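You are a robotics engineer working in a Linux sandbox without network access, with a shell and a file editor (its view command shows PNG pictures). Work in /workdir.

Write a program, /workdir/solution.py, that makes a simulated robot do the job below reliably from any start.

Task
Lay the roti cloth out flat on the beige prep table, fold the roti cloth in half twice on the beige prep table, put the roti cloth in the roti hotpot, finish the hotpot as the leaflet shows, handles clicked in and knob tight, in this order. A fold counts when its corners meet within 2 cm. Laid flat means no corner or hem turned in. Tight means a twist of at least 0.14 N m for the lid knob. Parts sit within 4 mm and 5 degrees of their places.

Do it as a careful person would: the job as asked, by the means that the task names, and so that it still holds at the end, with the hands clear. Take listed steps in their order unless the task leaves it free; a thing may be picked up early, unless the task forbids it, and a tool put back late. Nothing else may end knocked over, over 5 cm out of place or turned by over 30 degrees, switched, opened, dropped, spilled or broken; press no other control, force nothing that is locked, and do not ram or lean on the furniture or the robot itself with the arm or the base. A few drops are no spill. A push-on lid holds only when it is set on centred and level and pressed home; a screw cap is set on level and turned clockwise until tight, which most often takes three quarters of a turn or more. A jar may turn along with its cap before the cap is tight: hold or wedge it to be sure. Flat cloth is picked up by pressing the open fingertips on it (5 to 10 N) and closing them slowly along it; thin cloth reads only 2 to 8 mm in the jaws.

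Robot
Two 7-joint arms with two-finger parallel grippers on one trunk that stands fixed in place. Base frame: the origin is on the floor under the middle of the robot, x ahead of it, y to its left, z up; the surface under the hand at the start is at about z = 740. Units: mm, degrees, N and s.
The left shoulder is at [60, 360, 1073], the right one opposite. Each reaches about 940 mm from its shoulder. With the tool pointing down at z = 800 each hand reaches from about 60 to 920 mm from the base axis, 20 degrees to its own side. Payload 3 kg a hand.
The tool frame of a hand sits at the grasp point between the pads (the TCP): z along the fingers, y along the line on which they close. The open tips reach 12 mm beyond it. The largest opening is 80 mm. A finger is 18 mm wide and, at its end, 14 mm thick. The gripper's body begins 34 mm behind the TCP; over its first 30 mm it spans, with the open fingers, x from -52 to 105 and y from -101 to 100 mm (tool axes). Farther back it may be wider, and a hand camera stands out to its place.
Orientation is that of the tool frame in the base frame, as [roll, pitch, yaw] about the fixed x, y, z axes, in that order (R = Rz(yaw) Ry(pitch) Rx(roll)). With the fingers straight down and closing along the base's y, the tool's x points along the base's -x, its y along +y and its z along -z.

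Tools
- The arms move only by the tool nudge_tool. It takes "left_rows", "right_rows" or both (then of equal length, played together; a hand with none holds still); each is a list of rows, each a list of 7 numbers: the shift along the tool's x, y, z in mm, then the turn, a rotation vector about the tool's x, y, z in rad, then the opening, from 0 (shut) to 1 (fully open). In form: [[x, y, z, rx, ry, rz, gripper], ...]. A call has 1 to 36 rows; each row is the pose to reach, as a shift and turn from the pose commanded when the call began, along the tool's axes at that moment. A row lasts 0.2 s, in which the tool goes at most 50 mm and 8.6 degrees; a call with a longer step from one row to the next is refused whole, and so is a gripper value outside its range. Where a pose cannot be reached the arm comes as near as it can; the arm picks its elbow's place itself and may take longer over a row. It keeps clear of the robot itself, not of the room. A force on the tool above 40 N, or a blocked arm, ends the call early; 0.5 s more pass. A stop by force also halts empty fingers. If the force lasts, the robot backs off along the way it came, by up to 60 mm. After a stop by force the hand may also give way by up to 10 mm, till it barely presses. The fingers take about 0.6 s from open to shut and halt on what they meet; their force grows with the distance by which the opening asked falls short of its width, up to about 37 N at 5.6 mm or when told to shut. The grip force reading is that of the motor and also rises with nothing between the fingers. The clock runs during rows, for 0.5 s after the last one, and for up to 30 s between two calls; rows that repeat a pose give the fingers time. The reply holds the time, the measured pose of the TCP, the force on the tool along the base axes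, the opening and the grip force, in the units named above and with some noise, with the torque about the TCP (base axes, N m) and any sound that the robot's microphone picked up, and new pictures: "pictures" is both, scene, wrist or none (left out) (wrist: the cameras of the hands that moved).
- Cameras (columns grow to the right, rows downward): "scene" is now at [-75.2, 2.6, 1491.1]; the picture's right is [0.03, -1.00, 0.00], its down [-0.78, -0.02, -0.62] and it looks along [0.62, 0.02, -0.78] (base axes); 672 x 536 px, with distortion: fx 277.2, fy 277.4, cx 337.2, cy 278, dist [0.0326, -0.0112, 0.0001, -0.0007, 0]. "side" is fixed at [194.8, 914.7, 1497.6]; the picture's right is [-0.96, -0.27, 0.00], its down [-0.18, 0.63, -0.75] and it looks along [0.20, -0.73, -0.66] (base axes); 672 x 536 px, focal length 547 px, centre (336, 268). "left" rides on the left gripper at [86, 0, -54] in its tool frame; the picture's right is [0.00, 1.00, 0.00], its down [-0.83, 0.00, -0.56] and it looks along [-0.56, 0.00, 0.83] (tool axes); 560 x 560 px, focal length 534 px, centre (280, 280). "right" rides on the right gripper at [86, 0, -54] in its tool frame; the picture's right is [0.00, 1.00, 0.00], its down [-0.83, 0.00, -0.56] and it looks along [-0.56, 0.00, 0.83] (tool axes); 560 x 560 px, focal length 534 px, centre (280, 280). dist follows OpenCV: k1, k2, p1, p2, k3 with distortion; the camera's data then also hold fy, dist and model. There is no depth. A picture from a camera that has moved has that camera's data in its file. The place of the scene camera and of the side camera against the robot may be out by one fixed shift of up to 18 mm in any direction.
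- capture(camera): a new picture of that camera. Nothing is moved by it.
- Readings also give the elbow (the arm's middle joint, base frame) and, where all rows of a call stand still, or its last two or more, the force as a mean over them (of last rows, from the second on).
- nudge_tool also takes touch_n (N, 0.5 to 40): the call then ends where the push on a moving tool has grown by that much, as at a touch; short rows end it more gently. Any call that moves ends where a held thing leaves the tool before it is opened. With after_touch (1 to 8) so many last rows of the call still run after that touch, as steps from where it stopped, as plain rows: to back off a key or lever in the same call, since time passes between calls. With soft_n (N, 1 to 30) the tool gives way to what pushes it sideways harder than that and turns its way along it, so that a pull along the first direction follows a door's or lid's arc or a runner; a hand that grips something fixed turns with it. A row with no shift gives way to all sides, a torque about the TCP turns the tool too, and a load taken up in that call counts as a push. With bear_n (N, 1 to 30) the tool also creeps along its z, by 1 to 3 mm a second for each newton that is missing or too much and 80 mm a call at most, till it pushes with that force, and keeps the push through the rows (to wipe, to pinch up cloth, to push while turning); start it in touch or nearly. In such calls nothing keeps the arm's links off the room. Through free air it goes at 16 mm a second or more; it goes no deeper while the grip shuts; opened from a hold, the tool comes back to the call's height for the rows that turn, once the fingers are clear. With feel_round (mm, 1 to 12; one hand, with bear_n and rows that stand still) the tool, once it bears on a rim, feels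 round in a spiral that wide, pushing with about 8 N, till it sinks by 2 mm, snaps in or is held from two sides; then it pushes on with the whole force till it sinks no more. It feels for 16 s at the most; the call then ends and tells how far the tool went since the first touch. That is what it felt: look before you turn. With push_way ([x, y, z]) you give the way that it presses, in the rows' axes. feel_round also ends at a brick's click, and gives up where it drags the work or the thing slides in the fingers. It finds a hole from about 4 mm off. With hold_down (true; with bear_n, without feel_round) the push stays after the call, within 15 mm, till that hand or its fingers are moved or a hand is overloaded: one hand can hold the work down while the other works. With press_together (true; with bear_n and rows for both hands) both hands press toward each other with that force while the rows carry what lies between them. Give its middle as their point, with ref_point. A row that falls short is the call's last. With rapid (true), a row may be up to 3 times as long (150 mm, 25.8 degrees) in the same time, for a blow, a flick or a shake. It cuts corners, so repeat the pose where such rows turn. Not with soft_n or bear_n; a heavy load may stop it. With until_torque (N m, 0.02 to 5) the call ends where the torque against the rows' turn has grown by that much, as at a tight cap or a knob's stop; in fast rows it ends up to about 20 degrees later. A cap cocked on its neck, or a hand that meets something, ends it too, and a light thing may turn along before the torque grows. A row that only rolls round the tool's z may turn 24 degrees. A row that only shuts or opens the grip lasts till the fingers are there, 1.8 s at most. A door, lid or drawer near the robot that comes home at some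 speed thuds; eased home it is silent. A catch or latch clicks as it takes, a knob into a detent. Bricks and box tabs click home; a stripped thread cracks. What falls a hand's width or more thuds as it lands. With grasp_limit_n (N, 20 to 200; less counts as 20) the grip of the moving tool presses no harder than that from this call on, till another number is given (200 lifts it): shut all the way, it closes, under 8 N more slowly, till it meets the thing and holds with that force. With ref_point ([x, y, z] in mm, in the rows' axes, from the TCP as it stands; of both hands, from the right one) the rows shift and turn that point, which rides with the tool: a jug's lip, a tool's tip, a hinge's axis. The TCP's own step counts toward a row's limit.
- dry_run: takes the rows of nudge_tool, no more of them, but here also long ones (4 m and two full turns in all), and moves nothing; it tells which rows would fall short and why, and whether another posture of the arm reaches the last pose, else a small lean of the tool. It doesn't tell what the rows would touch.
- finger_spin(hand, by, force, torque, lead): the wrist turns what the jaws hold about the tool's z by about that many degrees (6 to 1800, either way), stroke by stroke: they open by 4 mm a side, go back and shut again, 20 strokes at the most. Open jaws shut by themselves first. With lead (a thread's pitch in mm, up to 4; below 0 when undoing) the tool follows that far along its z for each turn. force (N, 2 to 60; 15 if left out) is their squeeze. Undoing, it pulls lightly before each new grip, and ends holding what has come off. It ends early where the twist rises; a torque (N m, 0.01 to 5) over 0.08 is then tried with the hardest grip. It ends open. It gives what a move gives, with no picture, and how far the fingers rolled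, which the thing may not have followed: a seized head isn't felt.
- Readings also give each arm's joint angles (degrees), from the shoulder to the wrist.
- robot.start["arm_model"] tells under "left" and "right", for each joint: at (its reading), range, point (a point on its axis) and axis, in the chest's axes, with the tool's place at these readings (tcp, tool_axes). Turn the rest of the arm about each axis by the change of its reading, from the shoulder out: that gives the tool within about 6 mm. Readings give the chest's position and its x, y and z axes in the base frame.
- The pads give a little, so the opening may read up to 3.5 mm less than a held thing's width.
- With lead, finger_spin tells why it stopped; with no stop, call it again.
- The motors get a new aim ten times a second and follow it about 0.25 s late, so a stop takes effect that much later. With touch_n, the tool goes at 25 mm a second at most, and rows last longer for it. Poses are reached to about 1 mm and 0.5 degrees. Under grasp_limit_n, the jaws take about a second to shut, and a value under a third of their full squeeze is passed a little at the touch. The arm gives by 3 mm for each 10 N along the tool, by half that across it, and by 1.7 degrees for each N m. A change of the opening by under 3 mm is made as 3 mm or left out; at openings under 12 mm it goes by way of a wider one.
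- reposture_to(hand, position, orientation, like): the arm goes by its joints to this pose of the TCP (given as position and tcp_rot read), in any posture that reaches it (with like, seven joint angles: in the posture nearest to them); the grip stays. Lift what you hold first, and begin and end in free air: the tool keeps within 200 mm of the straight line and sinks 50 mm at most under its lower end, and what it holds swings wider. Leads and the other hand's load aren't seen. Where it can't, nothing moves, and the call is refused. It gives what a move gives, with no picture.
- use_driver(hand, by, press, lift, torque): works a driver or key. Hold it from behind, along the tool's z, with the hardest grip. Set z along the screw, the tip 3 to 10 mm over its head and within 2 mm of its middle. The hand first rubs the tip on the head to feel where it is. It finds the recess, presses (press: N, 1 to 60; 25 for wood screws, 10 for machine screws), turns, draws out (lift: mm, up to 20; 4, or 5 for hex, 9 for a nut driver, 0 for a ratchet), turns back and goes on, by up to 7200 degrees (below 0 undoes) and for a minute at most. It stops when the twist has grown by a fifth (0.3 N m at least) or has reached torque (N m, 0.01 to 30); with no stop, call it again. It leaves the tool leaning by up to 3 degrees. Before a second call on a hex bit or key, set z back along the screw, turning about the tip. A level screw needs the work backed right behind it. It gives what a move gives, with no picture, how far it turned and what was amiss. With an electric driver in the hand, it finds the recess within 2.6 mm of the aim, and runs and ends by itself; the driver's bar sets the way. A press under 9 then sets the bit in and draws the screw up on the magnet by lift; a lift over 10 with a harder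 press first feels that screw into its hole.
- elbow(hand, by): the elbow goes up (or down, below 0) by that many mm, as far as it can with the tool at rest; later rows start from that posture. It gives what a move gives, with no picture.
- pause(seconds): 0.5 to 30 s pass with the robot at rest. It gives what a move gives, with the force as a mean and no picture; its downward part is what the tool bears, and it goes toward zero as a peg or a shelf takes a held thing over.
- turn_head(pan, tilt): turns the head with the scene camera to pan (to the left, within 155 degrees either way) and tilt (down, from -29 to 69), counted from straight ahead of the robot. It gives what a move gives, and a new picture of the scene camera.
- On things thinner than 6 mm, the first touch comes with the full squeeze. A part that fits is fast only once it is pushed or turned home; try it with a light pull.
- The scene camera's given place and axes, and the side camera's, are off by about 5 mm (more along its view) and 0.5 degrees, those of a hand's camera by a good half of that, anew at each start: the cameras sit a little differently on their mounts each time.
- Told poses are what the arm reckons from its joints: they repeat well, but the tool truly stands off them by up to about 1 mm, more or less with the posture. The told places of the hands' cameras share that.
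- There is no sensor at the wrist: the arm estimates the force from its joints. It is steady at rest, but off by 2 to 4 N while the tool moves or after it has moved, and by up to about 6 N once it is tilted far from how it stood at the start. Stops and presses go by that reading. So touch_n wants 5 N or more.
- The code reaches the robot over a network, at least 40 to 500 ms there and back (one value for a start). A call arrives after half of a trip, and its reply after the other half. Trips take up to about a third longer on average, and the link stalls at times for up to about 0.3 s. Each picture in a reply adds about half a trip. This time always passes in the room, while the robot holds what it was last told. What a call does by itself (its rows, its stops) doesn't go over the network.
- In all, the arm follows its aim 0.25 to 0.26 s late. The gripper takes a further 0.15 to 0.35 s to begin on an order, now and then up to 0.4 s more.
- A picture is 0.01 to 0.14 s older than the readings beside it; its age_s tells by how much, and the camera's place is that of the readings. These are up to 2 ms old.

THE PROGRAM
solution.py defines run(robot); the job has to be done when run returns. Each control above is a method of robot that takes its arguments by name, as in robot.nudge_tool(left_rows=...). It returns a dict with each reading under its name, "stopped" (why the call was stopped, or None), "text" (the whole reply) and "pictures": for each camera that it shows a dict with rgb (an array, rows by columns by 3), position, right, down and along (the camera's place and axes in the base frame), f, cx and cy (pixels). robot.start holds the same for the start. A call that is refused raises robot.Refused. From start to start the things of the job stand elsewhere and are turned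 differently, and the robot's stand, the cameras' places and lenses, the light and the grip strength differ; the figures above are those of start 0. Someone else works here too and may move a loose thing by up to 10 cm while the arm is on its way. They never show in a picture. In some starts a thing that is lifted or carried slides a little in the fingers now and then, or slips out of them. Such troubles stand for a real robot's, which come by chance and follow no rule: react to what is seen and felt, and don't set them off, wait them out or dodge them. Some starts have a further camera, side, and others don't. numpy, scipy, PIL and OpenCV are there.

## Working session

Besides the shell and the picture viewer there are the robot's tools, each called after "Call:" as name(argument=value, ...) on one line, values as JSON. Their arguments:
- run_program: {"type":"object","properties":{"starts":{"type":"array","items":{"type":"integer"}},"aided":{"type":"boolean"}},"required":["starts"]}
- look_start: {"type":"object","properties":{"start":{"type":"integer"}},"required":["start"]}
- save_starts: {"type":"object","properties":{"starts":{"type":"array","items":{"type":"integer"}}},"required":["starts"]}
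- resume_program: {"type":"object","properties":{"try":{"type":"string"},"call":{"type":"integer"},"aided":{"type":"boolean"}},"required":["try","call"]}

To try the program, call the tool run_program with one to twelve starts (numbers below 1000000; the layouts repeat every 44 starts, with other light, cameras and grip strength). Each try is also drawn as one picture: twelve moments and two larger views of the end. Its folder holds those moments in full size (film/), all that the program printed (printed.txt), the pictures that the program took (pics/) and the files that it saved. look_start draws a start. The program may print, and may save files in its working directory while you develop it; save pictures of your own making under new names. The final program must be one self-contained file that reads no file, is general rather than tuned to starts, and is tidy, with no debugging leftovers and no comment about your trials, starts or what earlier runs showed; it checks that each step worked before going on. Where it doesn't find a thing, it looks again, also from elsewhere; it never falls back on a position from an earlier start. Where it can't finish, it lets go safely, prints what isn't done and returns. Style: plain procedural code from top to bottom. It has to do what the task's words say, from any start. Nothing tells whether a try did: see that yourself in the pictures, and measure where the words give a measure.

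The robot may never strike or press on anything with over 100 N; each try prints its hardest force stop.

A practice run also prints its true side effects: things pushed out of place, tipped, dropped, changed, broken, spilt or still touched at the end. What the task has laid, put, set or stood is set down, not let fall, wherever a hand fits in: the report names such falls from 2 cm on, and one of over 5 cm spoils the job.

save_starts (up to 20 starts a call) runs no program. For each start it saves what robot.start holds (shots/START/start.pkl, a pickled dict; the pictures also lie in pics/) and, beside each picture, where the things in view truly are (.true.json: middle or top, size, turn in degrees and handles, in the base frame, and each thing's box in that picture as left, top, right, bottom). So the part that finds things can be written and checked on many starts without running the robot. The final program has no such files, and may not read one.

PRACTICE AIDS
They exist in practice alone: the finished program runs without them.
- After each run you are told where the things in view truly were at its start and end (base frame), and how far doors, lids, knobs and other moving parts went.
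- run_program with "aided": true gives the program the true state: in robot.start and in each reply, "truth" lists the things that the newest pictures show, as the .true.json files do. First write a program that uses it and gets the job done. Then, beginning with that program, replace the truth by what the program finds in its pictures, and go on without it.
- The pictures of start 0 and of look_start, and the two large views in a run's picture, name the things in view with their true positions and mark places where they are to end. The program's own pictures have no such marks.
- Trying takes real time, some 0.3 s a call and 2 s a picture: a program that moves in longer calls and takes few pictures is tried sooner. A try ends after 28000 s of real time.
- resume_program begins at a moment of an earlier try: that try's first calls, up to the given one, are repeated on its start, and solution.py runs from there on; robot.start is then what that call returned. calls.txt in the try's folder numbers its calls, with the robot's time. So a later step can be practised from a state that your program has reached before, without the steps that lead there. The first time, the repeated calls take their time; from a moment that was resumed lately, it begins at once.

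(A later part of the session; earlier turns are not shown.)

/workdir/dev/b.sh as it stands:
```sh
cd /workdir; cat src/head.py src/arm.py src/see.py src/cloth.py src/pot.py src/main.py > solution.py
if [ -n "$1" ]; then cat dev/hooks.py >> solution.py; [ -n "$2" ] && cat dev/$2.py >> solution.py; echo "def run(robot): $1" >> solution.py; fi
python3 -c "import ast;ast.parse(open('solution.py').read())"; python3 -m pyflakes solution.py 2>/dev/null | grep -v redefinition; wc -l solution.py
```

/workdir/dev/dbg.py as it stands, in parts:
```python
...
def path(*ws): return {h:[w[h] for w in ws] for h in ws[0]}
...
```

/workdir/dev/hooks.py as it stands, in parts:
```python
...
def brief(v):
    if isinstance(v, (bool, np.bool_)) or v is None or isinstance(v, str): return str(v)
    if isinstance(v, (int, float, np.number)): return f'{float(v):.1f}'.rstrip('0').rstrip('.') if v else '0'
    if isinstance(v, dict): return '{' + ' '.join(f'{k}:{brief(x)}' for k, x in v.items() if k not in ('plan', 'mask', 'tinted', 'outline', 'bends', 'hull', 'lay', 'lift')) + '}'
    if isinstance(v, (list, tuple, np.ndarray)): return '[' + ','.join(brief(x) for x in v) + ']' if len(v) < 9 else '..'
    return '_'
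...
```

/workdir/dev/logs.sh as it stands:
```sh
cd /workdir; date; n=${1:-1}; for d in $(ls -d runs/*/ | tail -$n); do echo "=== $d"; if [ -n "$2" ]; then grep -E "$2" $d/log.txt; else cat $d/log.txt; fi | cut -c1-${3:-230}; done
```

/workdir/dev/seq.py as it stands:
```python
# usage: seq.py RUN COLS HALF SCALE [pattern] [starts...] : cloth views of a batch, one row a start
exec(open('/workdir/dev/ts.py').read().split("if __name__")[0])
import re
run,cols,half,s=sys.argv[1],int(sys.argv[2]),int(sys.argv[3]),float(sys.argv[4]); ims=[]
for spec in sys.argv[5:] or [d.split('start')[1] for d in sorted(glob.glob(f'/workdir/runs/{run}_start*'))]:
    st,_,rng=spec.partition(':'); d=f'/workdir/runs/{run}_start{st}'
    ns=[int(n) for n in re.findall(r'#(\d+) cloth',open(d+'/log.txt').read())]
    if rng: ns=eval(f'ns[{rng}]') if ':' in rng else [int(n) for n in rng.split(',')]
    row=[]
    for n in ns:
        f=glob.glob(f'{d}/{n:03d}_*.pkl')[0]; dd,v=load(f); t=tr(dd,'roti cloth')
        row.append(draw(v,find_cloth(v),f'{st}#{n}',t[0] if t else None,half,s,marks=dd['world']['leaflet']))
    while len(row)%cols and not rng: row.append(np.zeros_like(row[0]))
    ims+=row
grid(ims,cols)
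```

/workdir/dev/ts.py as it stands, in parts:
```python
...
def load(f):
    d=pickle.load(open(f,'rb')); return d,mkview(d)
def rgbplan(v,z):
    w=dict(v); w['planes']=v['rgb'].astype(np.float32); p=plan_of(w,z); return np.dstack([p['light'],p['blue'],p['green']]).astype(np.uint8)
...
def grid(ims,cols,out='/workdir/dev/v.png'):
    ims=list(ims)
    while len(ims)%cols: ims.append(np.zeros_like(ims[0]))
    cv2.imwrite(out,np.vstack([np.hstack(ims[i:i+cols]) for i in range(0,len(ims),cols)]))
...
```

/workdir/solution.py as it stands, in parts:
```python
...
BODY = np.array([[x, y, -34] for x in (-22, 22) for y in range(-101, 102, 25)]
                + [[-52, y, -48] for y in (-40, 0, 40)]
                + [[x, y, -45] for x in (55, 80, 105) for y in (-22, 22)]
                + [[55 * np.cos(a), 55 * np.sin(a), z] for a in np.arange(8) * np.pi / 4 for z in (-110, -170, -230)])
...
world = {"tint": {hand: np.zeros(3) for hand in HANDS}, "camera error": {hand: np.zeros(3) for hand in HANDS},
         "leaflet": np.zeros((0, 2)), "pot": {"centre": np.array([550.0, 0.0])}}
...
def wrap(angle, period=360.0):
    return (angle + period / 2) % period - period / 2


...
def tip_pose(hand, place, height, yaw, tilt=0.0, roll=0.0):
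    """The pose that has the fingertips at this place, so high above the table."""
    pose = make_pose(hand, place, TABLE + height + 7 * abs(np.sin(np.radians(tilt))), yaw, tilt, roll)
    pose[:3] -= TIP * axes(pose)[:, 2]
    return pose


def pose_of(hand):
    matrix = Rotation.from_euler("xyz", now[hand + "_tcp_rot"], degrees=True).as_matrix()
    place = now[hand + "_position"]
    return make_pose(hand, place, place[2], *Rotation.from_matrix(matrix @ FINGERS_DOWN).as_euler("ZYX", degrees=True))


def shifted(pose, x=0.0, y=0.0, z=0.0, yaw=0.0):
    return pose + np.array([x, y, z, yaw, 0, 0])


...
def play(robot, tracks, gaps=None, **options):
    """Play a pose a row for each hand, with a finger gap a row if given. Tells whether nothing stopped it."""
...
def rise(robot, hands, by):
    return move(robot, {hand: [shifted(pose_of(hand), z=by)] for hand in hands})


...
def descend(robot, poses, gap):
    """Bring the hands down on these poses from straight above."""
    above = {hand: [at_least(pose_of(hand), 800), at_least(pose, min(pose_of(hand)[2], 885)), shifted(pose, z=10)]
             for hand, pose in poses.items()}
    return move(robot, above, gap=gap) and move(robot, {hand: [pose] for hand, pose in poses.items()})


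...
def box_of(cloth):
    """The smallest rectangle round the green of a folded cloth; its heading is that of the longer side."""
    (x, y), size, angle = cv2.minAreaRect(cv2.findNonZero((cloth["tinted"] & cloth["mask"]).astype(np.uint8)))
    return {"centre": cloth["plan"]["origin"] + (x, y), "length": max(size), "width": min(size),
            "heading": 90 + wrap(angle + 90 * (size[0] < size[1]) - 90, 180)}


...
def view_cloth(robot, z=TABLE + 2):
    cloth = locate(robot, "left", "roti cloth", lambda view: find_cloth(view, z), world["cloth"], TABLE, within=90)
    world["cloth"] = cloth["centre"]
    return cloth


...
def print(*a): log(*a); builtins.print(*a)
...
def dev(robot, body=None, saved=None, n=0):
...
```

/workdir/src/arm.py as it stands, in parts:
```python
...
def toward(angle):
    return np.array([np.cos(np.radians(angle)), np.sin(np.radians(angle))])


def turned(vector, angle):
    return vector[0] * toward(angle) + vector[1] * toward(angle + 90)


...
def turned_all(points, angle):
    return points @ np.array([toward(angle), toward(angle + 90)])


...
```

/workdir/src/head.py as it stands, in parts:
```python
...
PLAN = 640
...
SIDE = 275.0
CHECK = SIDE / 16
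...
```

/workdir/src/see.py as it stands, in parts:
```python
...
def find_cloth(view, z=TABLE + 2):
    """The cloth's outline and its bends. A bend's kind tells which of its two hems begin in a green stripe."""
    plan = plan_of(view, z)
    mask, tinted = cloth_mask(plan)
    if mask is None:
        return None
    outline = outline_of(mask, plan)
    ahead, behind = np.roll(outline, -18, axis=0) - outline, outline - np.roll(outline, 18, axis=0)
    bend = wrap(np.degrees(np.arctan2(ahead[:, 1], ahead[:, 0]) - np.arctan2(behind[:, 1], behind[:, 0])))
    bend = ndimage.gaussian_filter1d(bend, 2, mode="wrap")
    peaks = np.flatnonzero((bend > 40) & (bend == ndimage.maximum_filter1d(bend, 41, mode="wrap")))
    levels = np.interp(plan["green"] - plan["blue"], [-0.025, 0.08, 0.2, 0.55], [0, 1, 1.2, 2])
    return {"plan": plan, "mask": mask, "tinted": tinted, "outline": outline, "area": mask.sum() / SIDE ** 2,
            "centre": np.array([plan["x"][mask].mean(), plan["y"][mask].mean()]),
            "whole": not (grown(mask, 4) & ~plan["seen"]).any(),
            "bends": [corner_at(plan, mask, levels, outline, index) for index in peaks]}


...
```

View /workdir/dev/v.png

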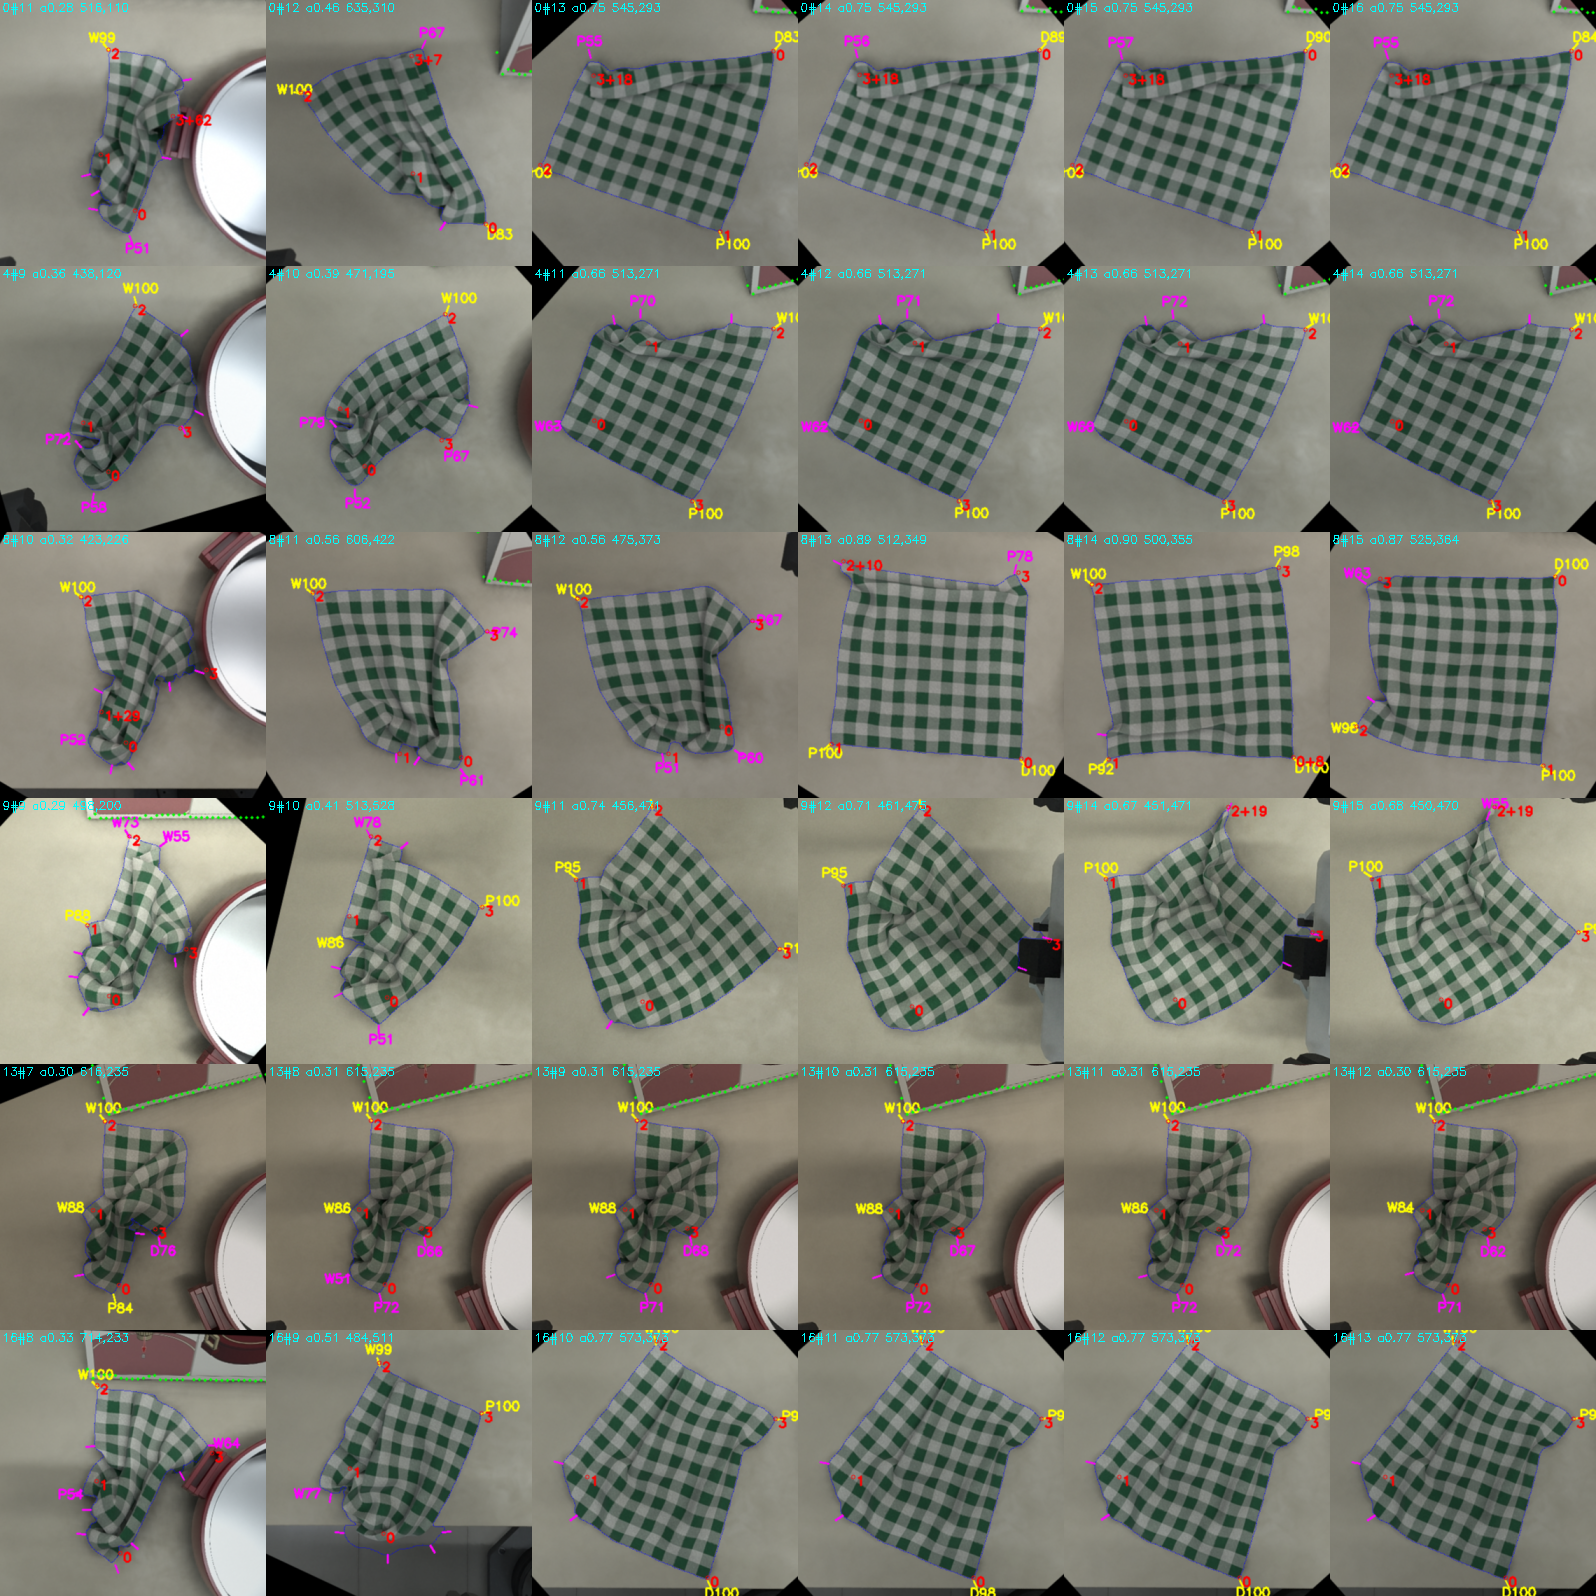

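```bash
cd /workdir; cat > dev/r.py <<'E'
# usage: r.py BODY OVERRIDES run_start:view ... : builds a solution that resumes from these saved views
import sys,glob,pickle,subprocess,re
body,x=sys.argv[1],sys.argv[2]; saved={}
for spec in sys.argv[3:]:
    run,n=spec.split(':'); d=pickle.load(open(glob.glob(f'/workdir/runs/{run}/{int(n):03d}_*.pkl')[0],'rb'))
    t=[float(l.split()[1]) for l in open(f'/workdir/runs/{run}/calls.txt') if l.split()[0]==str(d['call'])][0]
    w=d['world']; w['cloth']=d['aim']
    saved[t]=(pickle.dumps(w),d['call']); print(run,'call',d['call'],'t',t)
subprocess.run(['sh','/workdir/dev/b.sh',f"dev(robot, {body}, *SAVED[min(SAVED, key=lambda t: abs(t - robot.start['time_s']))])",x if x!='-' else ''])
open('/workdir/solution.py','a').write(f'SAVED = {saved!r}\n')
E
cat > dev/x2.py <<'E'
def iron_test(robot):
    cloth = view_cloth(robot)
    box = box_of(cloth)
    for side in range(4):
        skew = wrap(box_of(cloth)['heading'] - 90, 90) if side == 0 else 90
        at = cloth['centre']
        x = world['front'] + 195
        start = tip_pose('left', at, 5, -45 + skew / 2)
        descend(robot, {'left': start}, 80)
        start = pose_of('left')
        def P(x, y, turn): return shifted(start, x - at[0], y - at[1], yaw=turn)
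        way = [start, P(x, world['left edge'] - 200, -skew), P(x, world['left edge'] - 55, -skew), P(x, world['left edge'] - 55, -skew), P(x, world['left edge'] - 215, -skew)]
        track = [start] * 6
        for a, b in zip(way, way[1:]):
            n = int(max(np.linalg.norm((b - a)[:2]) / 18, abs(b[3] - a[3]) / 7)) + 2
            track += [a + (b - a) * k / n for k in range(1, n + 1)]
        play(robot, {'left': track + track[-1:]}, bear_n=6)
        rise(robot, ['left'], 50)
        world['cloth'] = way[-1][:2]
        cloth = view_cloth(robot)
E
python3 dev/r.py iron_test x2 059_start1:10 059_start0:13 059_start9:11 059_start16:10 059_start8:13
```

```text
1217 solution.py
059_start1 call 33 t 85.2
059_start0 call 42 t 135.6
059_start9 call 33 t 99.0
059_start16 call 38 t 123.8
059_start8 call 45 t 107.7
```

Call:
resume_program(try="059_start1", call=33, aided=true)

```text
start 1: the program ran to its end; ended at 175 s after 31 calls; force stops 0; side effects: none; picture: runs/060_start1/film.png
truly, at the start (base frame, mm): roti cloth middle [619.0, 146.0, 754.0], its own corners [[537.0, 171.0, 741.0], [633.0, 205.0, 741.0], [769.0, 177.0, 741.0], [629.0, 73.0, 742.0]], 34% lying open; beige prep table top [745.0, -180.0, 740.0], turned -90.0 degrees; roti hotpot top [572.0, -145.0, 752.0], turned -91.0 degrees; roti hotpot middle [572.0, -145.0, 775.0], turned -91.0 degrees; hotpot lid middle [613.0, -685.0, 758.0], turned 37.0 degrees; lid knob middle [446.0, -397.0, 758.0], turned -90.0 degrees; hotpot handle middle [494.0, -397.0, 778.0], turned -90.0 degrees; hotpot handle middle [558.0, -397.0, 778.0], turned -90.0 degrees; handle tray middle [506.0, -397.0, 750.0], turned -90.0 degrees; hotpot leaflet middle [888.0, 20.0, 873.0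], turned -85.0 degrees
truly, at the end (base frame, mm): roti cloth middle [541.0, 413.0, 741.0], its own corners [[718.0, 333.0, 743.0], [461.0, 241.0, 741.0], [364.0, 493.0, 741.0], [617.0, 582.0, 741.0]], 97% lying open; roti hotpot top [572.0, -145.0, 752.0], turned -91.0 degrees; roti hotpot middle [572.0, -145.0, 775.0], turned -91.0 degrees; hotpot lid middle [613.0, -685.0, 758.0], turned 37.0 degrees; lid knob middle [446.0, -397.0, 758.0], turned -90.0 degrees; hotpot handle middle [494.0, -397.0, 778.0], turned -90.0 degrees; hotpot handle middle [558.0, -397.0, 778.0], turned -90.0 degrees; handle tray middle [506.0, -397.0, 750.0], turned -90.0 degrees
```

Call:
resume_program(try="059_start0", call=42, aided=true)

```text
start 0: the program ran to its end; ended at 228 s after 32 calls; force stops 0; side effects: none; picture: runs/061_start0/film.png
truly, at the start (base frame, mm): roti cloth middle [502.0, 112.0, 754.0], its own corners [[405.0, 108.0, 741.0], [485.0, 157.0, 741.0], [635.0, 146.0, 741.0], [540.0, 54.0, 803.0]], 29% lying open; beige prep table top [645.0, -180.0, 740.0], turned -90.0 degrees; roti hotpot top [487.0, -90.0, 752.0], turned 168.0 degrees; roti hotpot middle [487.0, -90.0, 775.0], turned 168.0 degrees; hotpot lid middle [488.0, -652.0, 758.0], turned 89.0 degrees; lid knob middle [350.0, -384.0, 758.0], turned -96.0 degrees; hotpot handle middle [398.0, -389.0, 778.0], turned -96.0 degrees; hotpot handle middle [462.0, -395.0, 778.0], turned -96.0 degrees; handle tray middle [410.0, -390.0, 750.0], turned -96.0 degrees; hotpot leaflet middle [807.0, -46.0, 873.0], turned -92.0 degrees
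truly, at the end (base frame, mm): roti cloth middle [426.0, 410.0, 743.0], its own corners [[510.0, 585.0, 746.0], [588.0, 321.0, 741.0], [320.0, 251.0, 741.0], [311.0, 417.0, 755.0]], 87% lying open; roti hotpot top [487.0, -90.0, 752.0], turned 168.0 degrees; roti hotpot middle [487.0, -90.0, 775.0], turned 168.0 degrees; hotpot lid middle [488.0, -652.0, 758.0], turned 89.0 degrees; lid knob middle [350.0, -384.0, 758.0], turned -96.0 degrees; hotpot handle middle [398.0, -389.0, 778.0], turned -96.0 degrees; hotpot handle middle [462.0, -395.0, 778.0], turned -96.0 degrees; handle tray middle [410.0, -390.0, 750.0], turned -96.0 degrees
```

Call:
resume_program(try="059_start9", call=33, aided=true)

```text
start 9: the program ran to its end; ended at 191 s after 40 calls; force stops 0; side effects: none; picture: runs/062_start9/film.png
truly, at the start (base frame, mm): roti cloth middle [486.0, 201.0, 756.0], its own corners [[405.0, 234.0, 741.0], [506.0, 265.0, 741.0], [633.0, 205.0, 741.0], [472.0, 124.0, 740.0]], 31% lying open; beige prep table top [645.0, -80.0, 740.0], turned -90.0 degrees; roti hotpot top [432.0, -3.0, 752.0], turned -126.0 degrees; roti hotpot middle [432.0, -3.0, 775.0], turned -126.0 degrees; hotpot lid middle [489.0, -641.0, 758.0], turned -47.0 degrees; lid knob middle [396.0, -289.0, 758.0], turned -86.0 degrees; hotpot handle middle [444.0, -286.0, 778.0], turned -86.0 degrees; hotpot handle middle [508.0, -281.0, 778.0], turned -86.0 degrees; hotpot leaflet middle [754.0, 54.0, 873.0], turned -90.0 degrees; handle tray middle [456.0, -285.0, 750.0], turned -86.0 degrees
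truly, at the end (base frame, mm): roti cloth middle [439.0, 509.0, 741.0], its own corners [[313.0, 358.0, 741.0], [293.0, 628.0, 741.0], [559.0, 664.0, 741.0], [585.0, 392.0, 741.0]], 98% lying open; beige prep table top [645.0, -80.0, 740.0], turned -90.0 degrees; roti hotpot top [432.0, -3.0, 752.0], turned -126.0 degrees; roti hotpot middle [432.0, -3.0, 775.0], turned -126.0 degrees; hotpot lid middle [489.0, -641.0, 758.0], turned -47.0 degrees; lid knob middle [396.0, -289.0, 758.0], turned -86.0 degrees; hotpot handle middle [444.0, -286.0, 778.0], turned -86.0 degrees; hotpot handle middle [508.0, -281.0, 778.0], turned -86.0 degrees; handle tray middle [456.0, -285.0, 750.0], turned -86.0 degrees
```

```bash
cd /workdir; sh dev/logs.sh 3 "" 170
```

```text
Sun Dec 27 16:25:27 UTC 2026
=== runs/060_start1/
    86  #1 cloth a=0.86 [534,203] W100 P99 box [273,267.4,53] ('[[428,181,741],[500,386,741],[717,229,741],[544,58,741]]', 0.88, 765.0) (call 35)
   108  #2 cloth a=0.94 [536,400] W100 P100 D100 box [272.1,270.3,178] ('[[399,275,749],[411,543,741],[674,536,741],[639,296,742]]', 0.94, 750.0) (call 42)
   129  #3 cloth a=0.95 [542,409] W100 P100 D100 box [273.6,271,1.3] ('[[407,544,743],[675,546,741],[683,275,741],[440,306,742]]', 0.98, 749.0) (call 49)
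   150  #4 cloth a=0.97 [539,407] P100 D100 P98 W100 box [274.2,273.6,101.2] ('[[649,567,743],[700,301,741],[431,246,741],[385,515,741]]', 0.98, 746.0) (call 56)
   171  reposture left [-122.8,34.8,138,140.8,-60.8,69.5,-81.2] [-16.8,-27.1,22,144.4,-27.4,46.1,-103.5]
   175  #5 cloth a=0.96 [541,411] D100 P98 W100 P100 box [273.3,272.8,110.9] ('[[718,333,743],[461,241,741],[364,493,741],[617,582,741]]', 0.97, 748.0) (call 64)
   175  END cpu 3 {left:[0,-0.2,-0.6] right:[0,0,0]}
=== runs/061_start0/
   137  #1 cloth a=0.75 [545,293] D83 P57 W100 P100 box [274.9,267.2,71] ('[[663,138,744],[405,214,741],[500,471,746],[628,395,759]]', 0.76, 766.0) (call 44)
   158  #2 cloth a=0.78 [441,411] D95 P83 W100 P100 box [274.2,270.6,91.7] ('[[608,309,742],[335,285,741],[332,559,742],[486,540,755]]', 0.79, 762.0) (call 51)
   180  reposture left [-49.5,-50.9,53.7,143.5,5.1,68.3,-97.7] [-0.3,-28.3,13.1,142,-28.1,75.3,-68]
   182  #3 cloth a=0.78 [436,406] P75 W100 P100 D92 box [272.3,270.6,1.7] ('[[336,241,743],[311,513,741],[582,521,741],[570,365,755]]', 0.79, 762.0) (call 59)
   203  #4 cloth a=0.79 [435,406] W100 P100 D99 P82 box [275.2,270.7,92.9] ('[[271,509,741],[544,534,741],[555,260,741],[399,275,755]]', 0.8, 761.0) (call 66)
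   225  reposture left [-57.8,-60.6,58.6,142.9,16.1,70.4,-107.6] [-0.4,-28.3,13.3,142,-28.1,75.3,-68]
   228  #5 cloth a=0.86 [433,406] P100 D100 W100 box [275.6,275.5,105.4] ('[[510,585,746],[588,321,741],[320,251,741],[311,417,755]]', 0.87, 765.0) (call 74)
   228  END cpu 3 {left:[0.8,0.2,6.2] right:[0,0,0]}
=== runs/062_start9/
   100  #1 cloth a=0.74 [457,472] P100 W100 P95 box [268,253.8,41.4] ('[[355,504,741],[529,599,741],[634,491,741],[430,308,741]]', 0.74, 787.0) (call 35)
   119  #3 cloth a=0.81 [440,496] W100 P99 D100 P100 box [276.2,269.2,97.2] ('[[315,635,741],[566,584,741],[607,405,741],[336,363,741]]', 0.83, 763.0) (call 43)
   140  reposture left [-71,-57.5,58.2,143.8,15.3,63.3,-113.6] [-19.3,-28.2,16.2,142.6,-28.7,68.5,-76.8]
   142  #4 cloth a=0.87 [442,505] P100 D100 P100 W100 box [273.2,272.4,97.1] ('[[574,640,741],[561,385,741],[341,341,741],[306,611,741]]', 0.88, 768.0) (call 51)
   162  reposture left [-60.2,-46.2,51,144.3,0.7,61.7,-101.3] [-19.1,-28.3,16.2,142.7,-28.7,68.5,-76.7]
   164  #5 cloth a=0.95 [439,507] D100 P100 W100 P100 box [279.1,272,5] ('[[589,381,741],[327,361,741],[284,626,741],[553,648,741]]', 0.95, 751.0) (call 59)
   183  reposture left [-59.2,-45.3,50,144.4,-0.3,61.5,-100.3] [-19.3,-28.4,16.4,142.8,-28.6,68.4,-76.7]
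   190  #9 cloth a=0.97 [439,510] P100 W100 P100 D77 box [276.4,275,6.7] ('[[313,358,741],[293,628,741],[559,664,741],[585,392,741]]', 0.98, 748.0) (call 73)
   190  END cpu 4 {left:[-2,-3.9,2.4] right:[0,0,0]}
```

```bash
cd /workdir; sed -i 's#d=f./workdir/runs/{run}_start{st}.#d=(glob.glob(f"/workdir/runs/{run}_start{st}") or glob.glob(f"/workdir/runs/{st}_start*"))[0]#' dev/seq.py; python3 dev/seq.py x 5 190 0.75 060 061 062
```

```text
(no output)
```

View /workdir/dev/v.png

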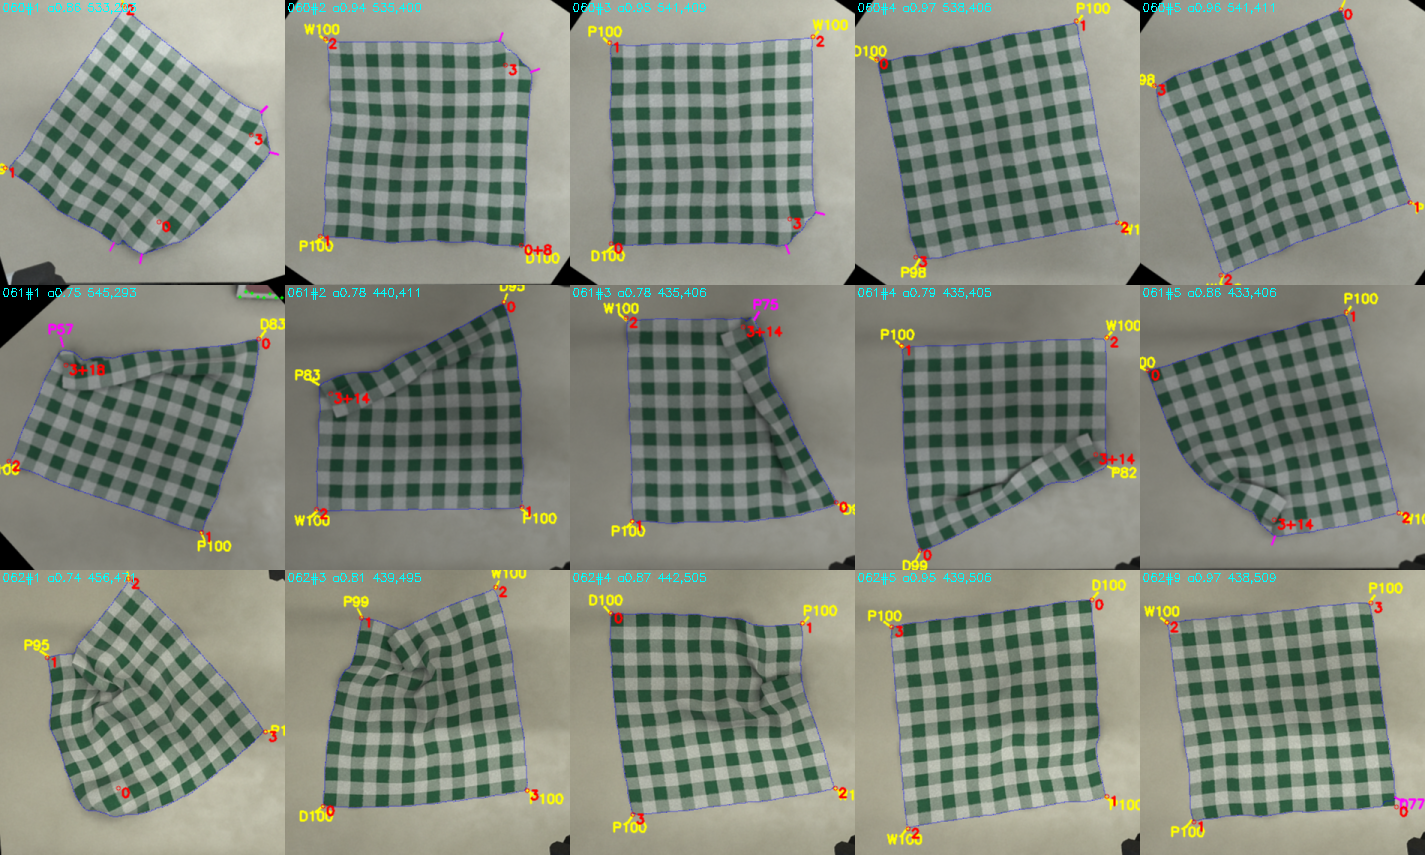

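```bash
cd /workdir; cat > dev/p1.py <<'E'
def evenness(cloth):
    """How truly the checks around each point keep their size and their right angle."""
    plan, mask = cloth["plan"], cloth["mask"]
    stripes = (cloth["levels"] - 1) * mask
    waves = []
    for angle in range(0, 180, 10):
        phase = np.pi / CHECK * (plan["x"] * toward(angle)[0] + plan["y"] * toward(angle)[1])
        waves.append(np.hypot(*(cv2.GaussianBlur((stripes * part(phase))[::4, ::4], (0, 0), 4.5) for part in (np.cos, np.sin))))
    return cv2.resize(np.minimum(waves[:9], waves[9:]).max(axis=0), (PLAN, PLAN)) * np.pi


def best_square(cloth):
    """The middle and the heading of the full-sized square that runs along the most of the cloth's outline."""
    squares = []
    for angle in np.arange(0, 90, 1.5):
        points = turned_all(cloth["outline"], -angle)
        low, high = np.percentile(points, [2, 98], axis=0)
        for middle in itertools.product(*zip(low + SIDE / 2 - 1, high - SIDE / 2 + 1)):
            off = np.abs(points - middle).max(axis=1) - SIDE / 2
            squares.append((np.exp(-(off / 4) ** 2).sum(), turned(middle, angle), angle))
    return max(squares, key=lambda square: square[0])[1:]
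E
python3 - <<'E'
import sys; sys.path.insert(0,'/workdir/dev'); from ed import *
sub('see','''"mask": mask, "tinted": tinted,''','''"mask": mask, "tinted": tinted, "levels": levels,''')
sub('/workdir/dev/hooks.py',"'tinted', ","'tinted', 'levels', ")
E
cat > dev/t7.py <<'E'
exec(open('/workdir/dev/ts.py').read().split("if __name__")[0]); exec(open('/workdir/dev/p1.py').read())
ims=[]
for spec in sys.argv[1:]:
    run,n=spec.split(':'); d,v=load(glob.glob(f'/workdir/runs/059_start{run}/{int(n):03d}_*.pkl')[0]); c=find_cloth(v)
    e=evenness(c); m,a=best_square(c)
    rgb=rgbplan(v,742).copy(); o=c['plan']['origin']
    for lv,col in ((.5,(255,0,0)),(.65,(0,255,255)),(.8,(0,0,255))):
        cv2.drawContours(rgb,cv2.findContours((e>lv).astype(np.uint8),cv2.RETR_LIST,cv2.CHAIN_APPROX_NONE)[0],-1,col,1)
    cv2.polylines(rgb,[np.int32([m+turned(np.array(k)*SIDE/2,a)-o for k in ((1,1),(1,-1),(-1,-1),(-1,1))])],True,(255,0,255),2)
    im=cv2.getRectSubPix(rgb,(400,400),tuple(map(float,c['centre']-o))).transpose(1,0,2)[::-1,::-1]
    ims.append(cv2.resize(im,None,fx=.65,fy=.65,interpolation=cv2.INTER_AREA))
grid(ims,6)
E
python3 dev/t7.py 0:11 4:9 8:10 9:9 13:7 16:8 1:8 1:9 5:9 5:10 11:8 11:9 2:9 2:11 2:12 0:12 8:11 9:10 9:11 16:9 16:10 4:11 1:12 2:13
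```

```text
(no output)
```

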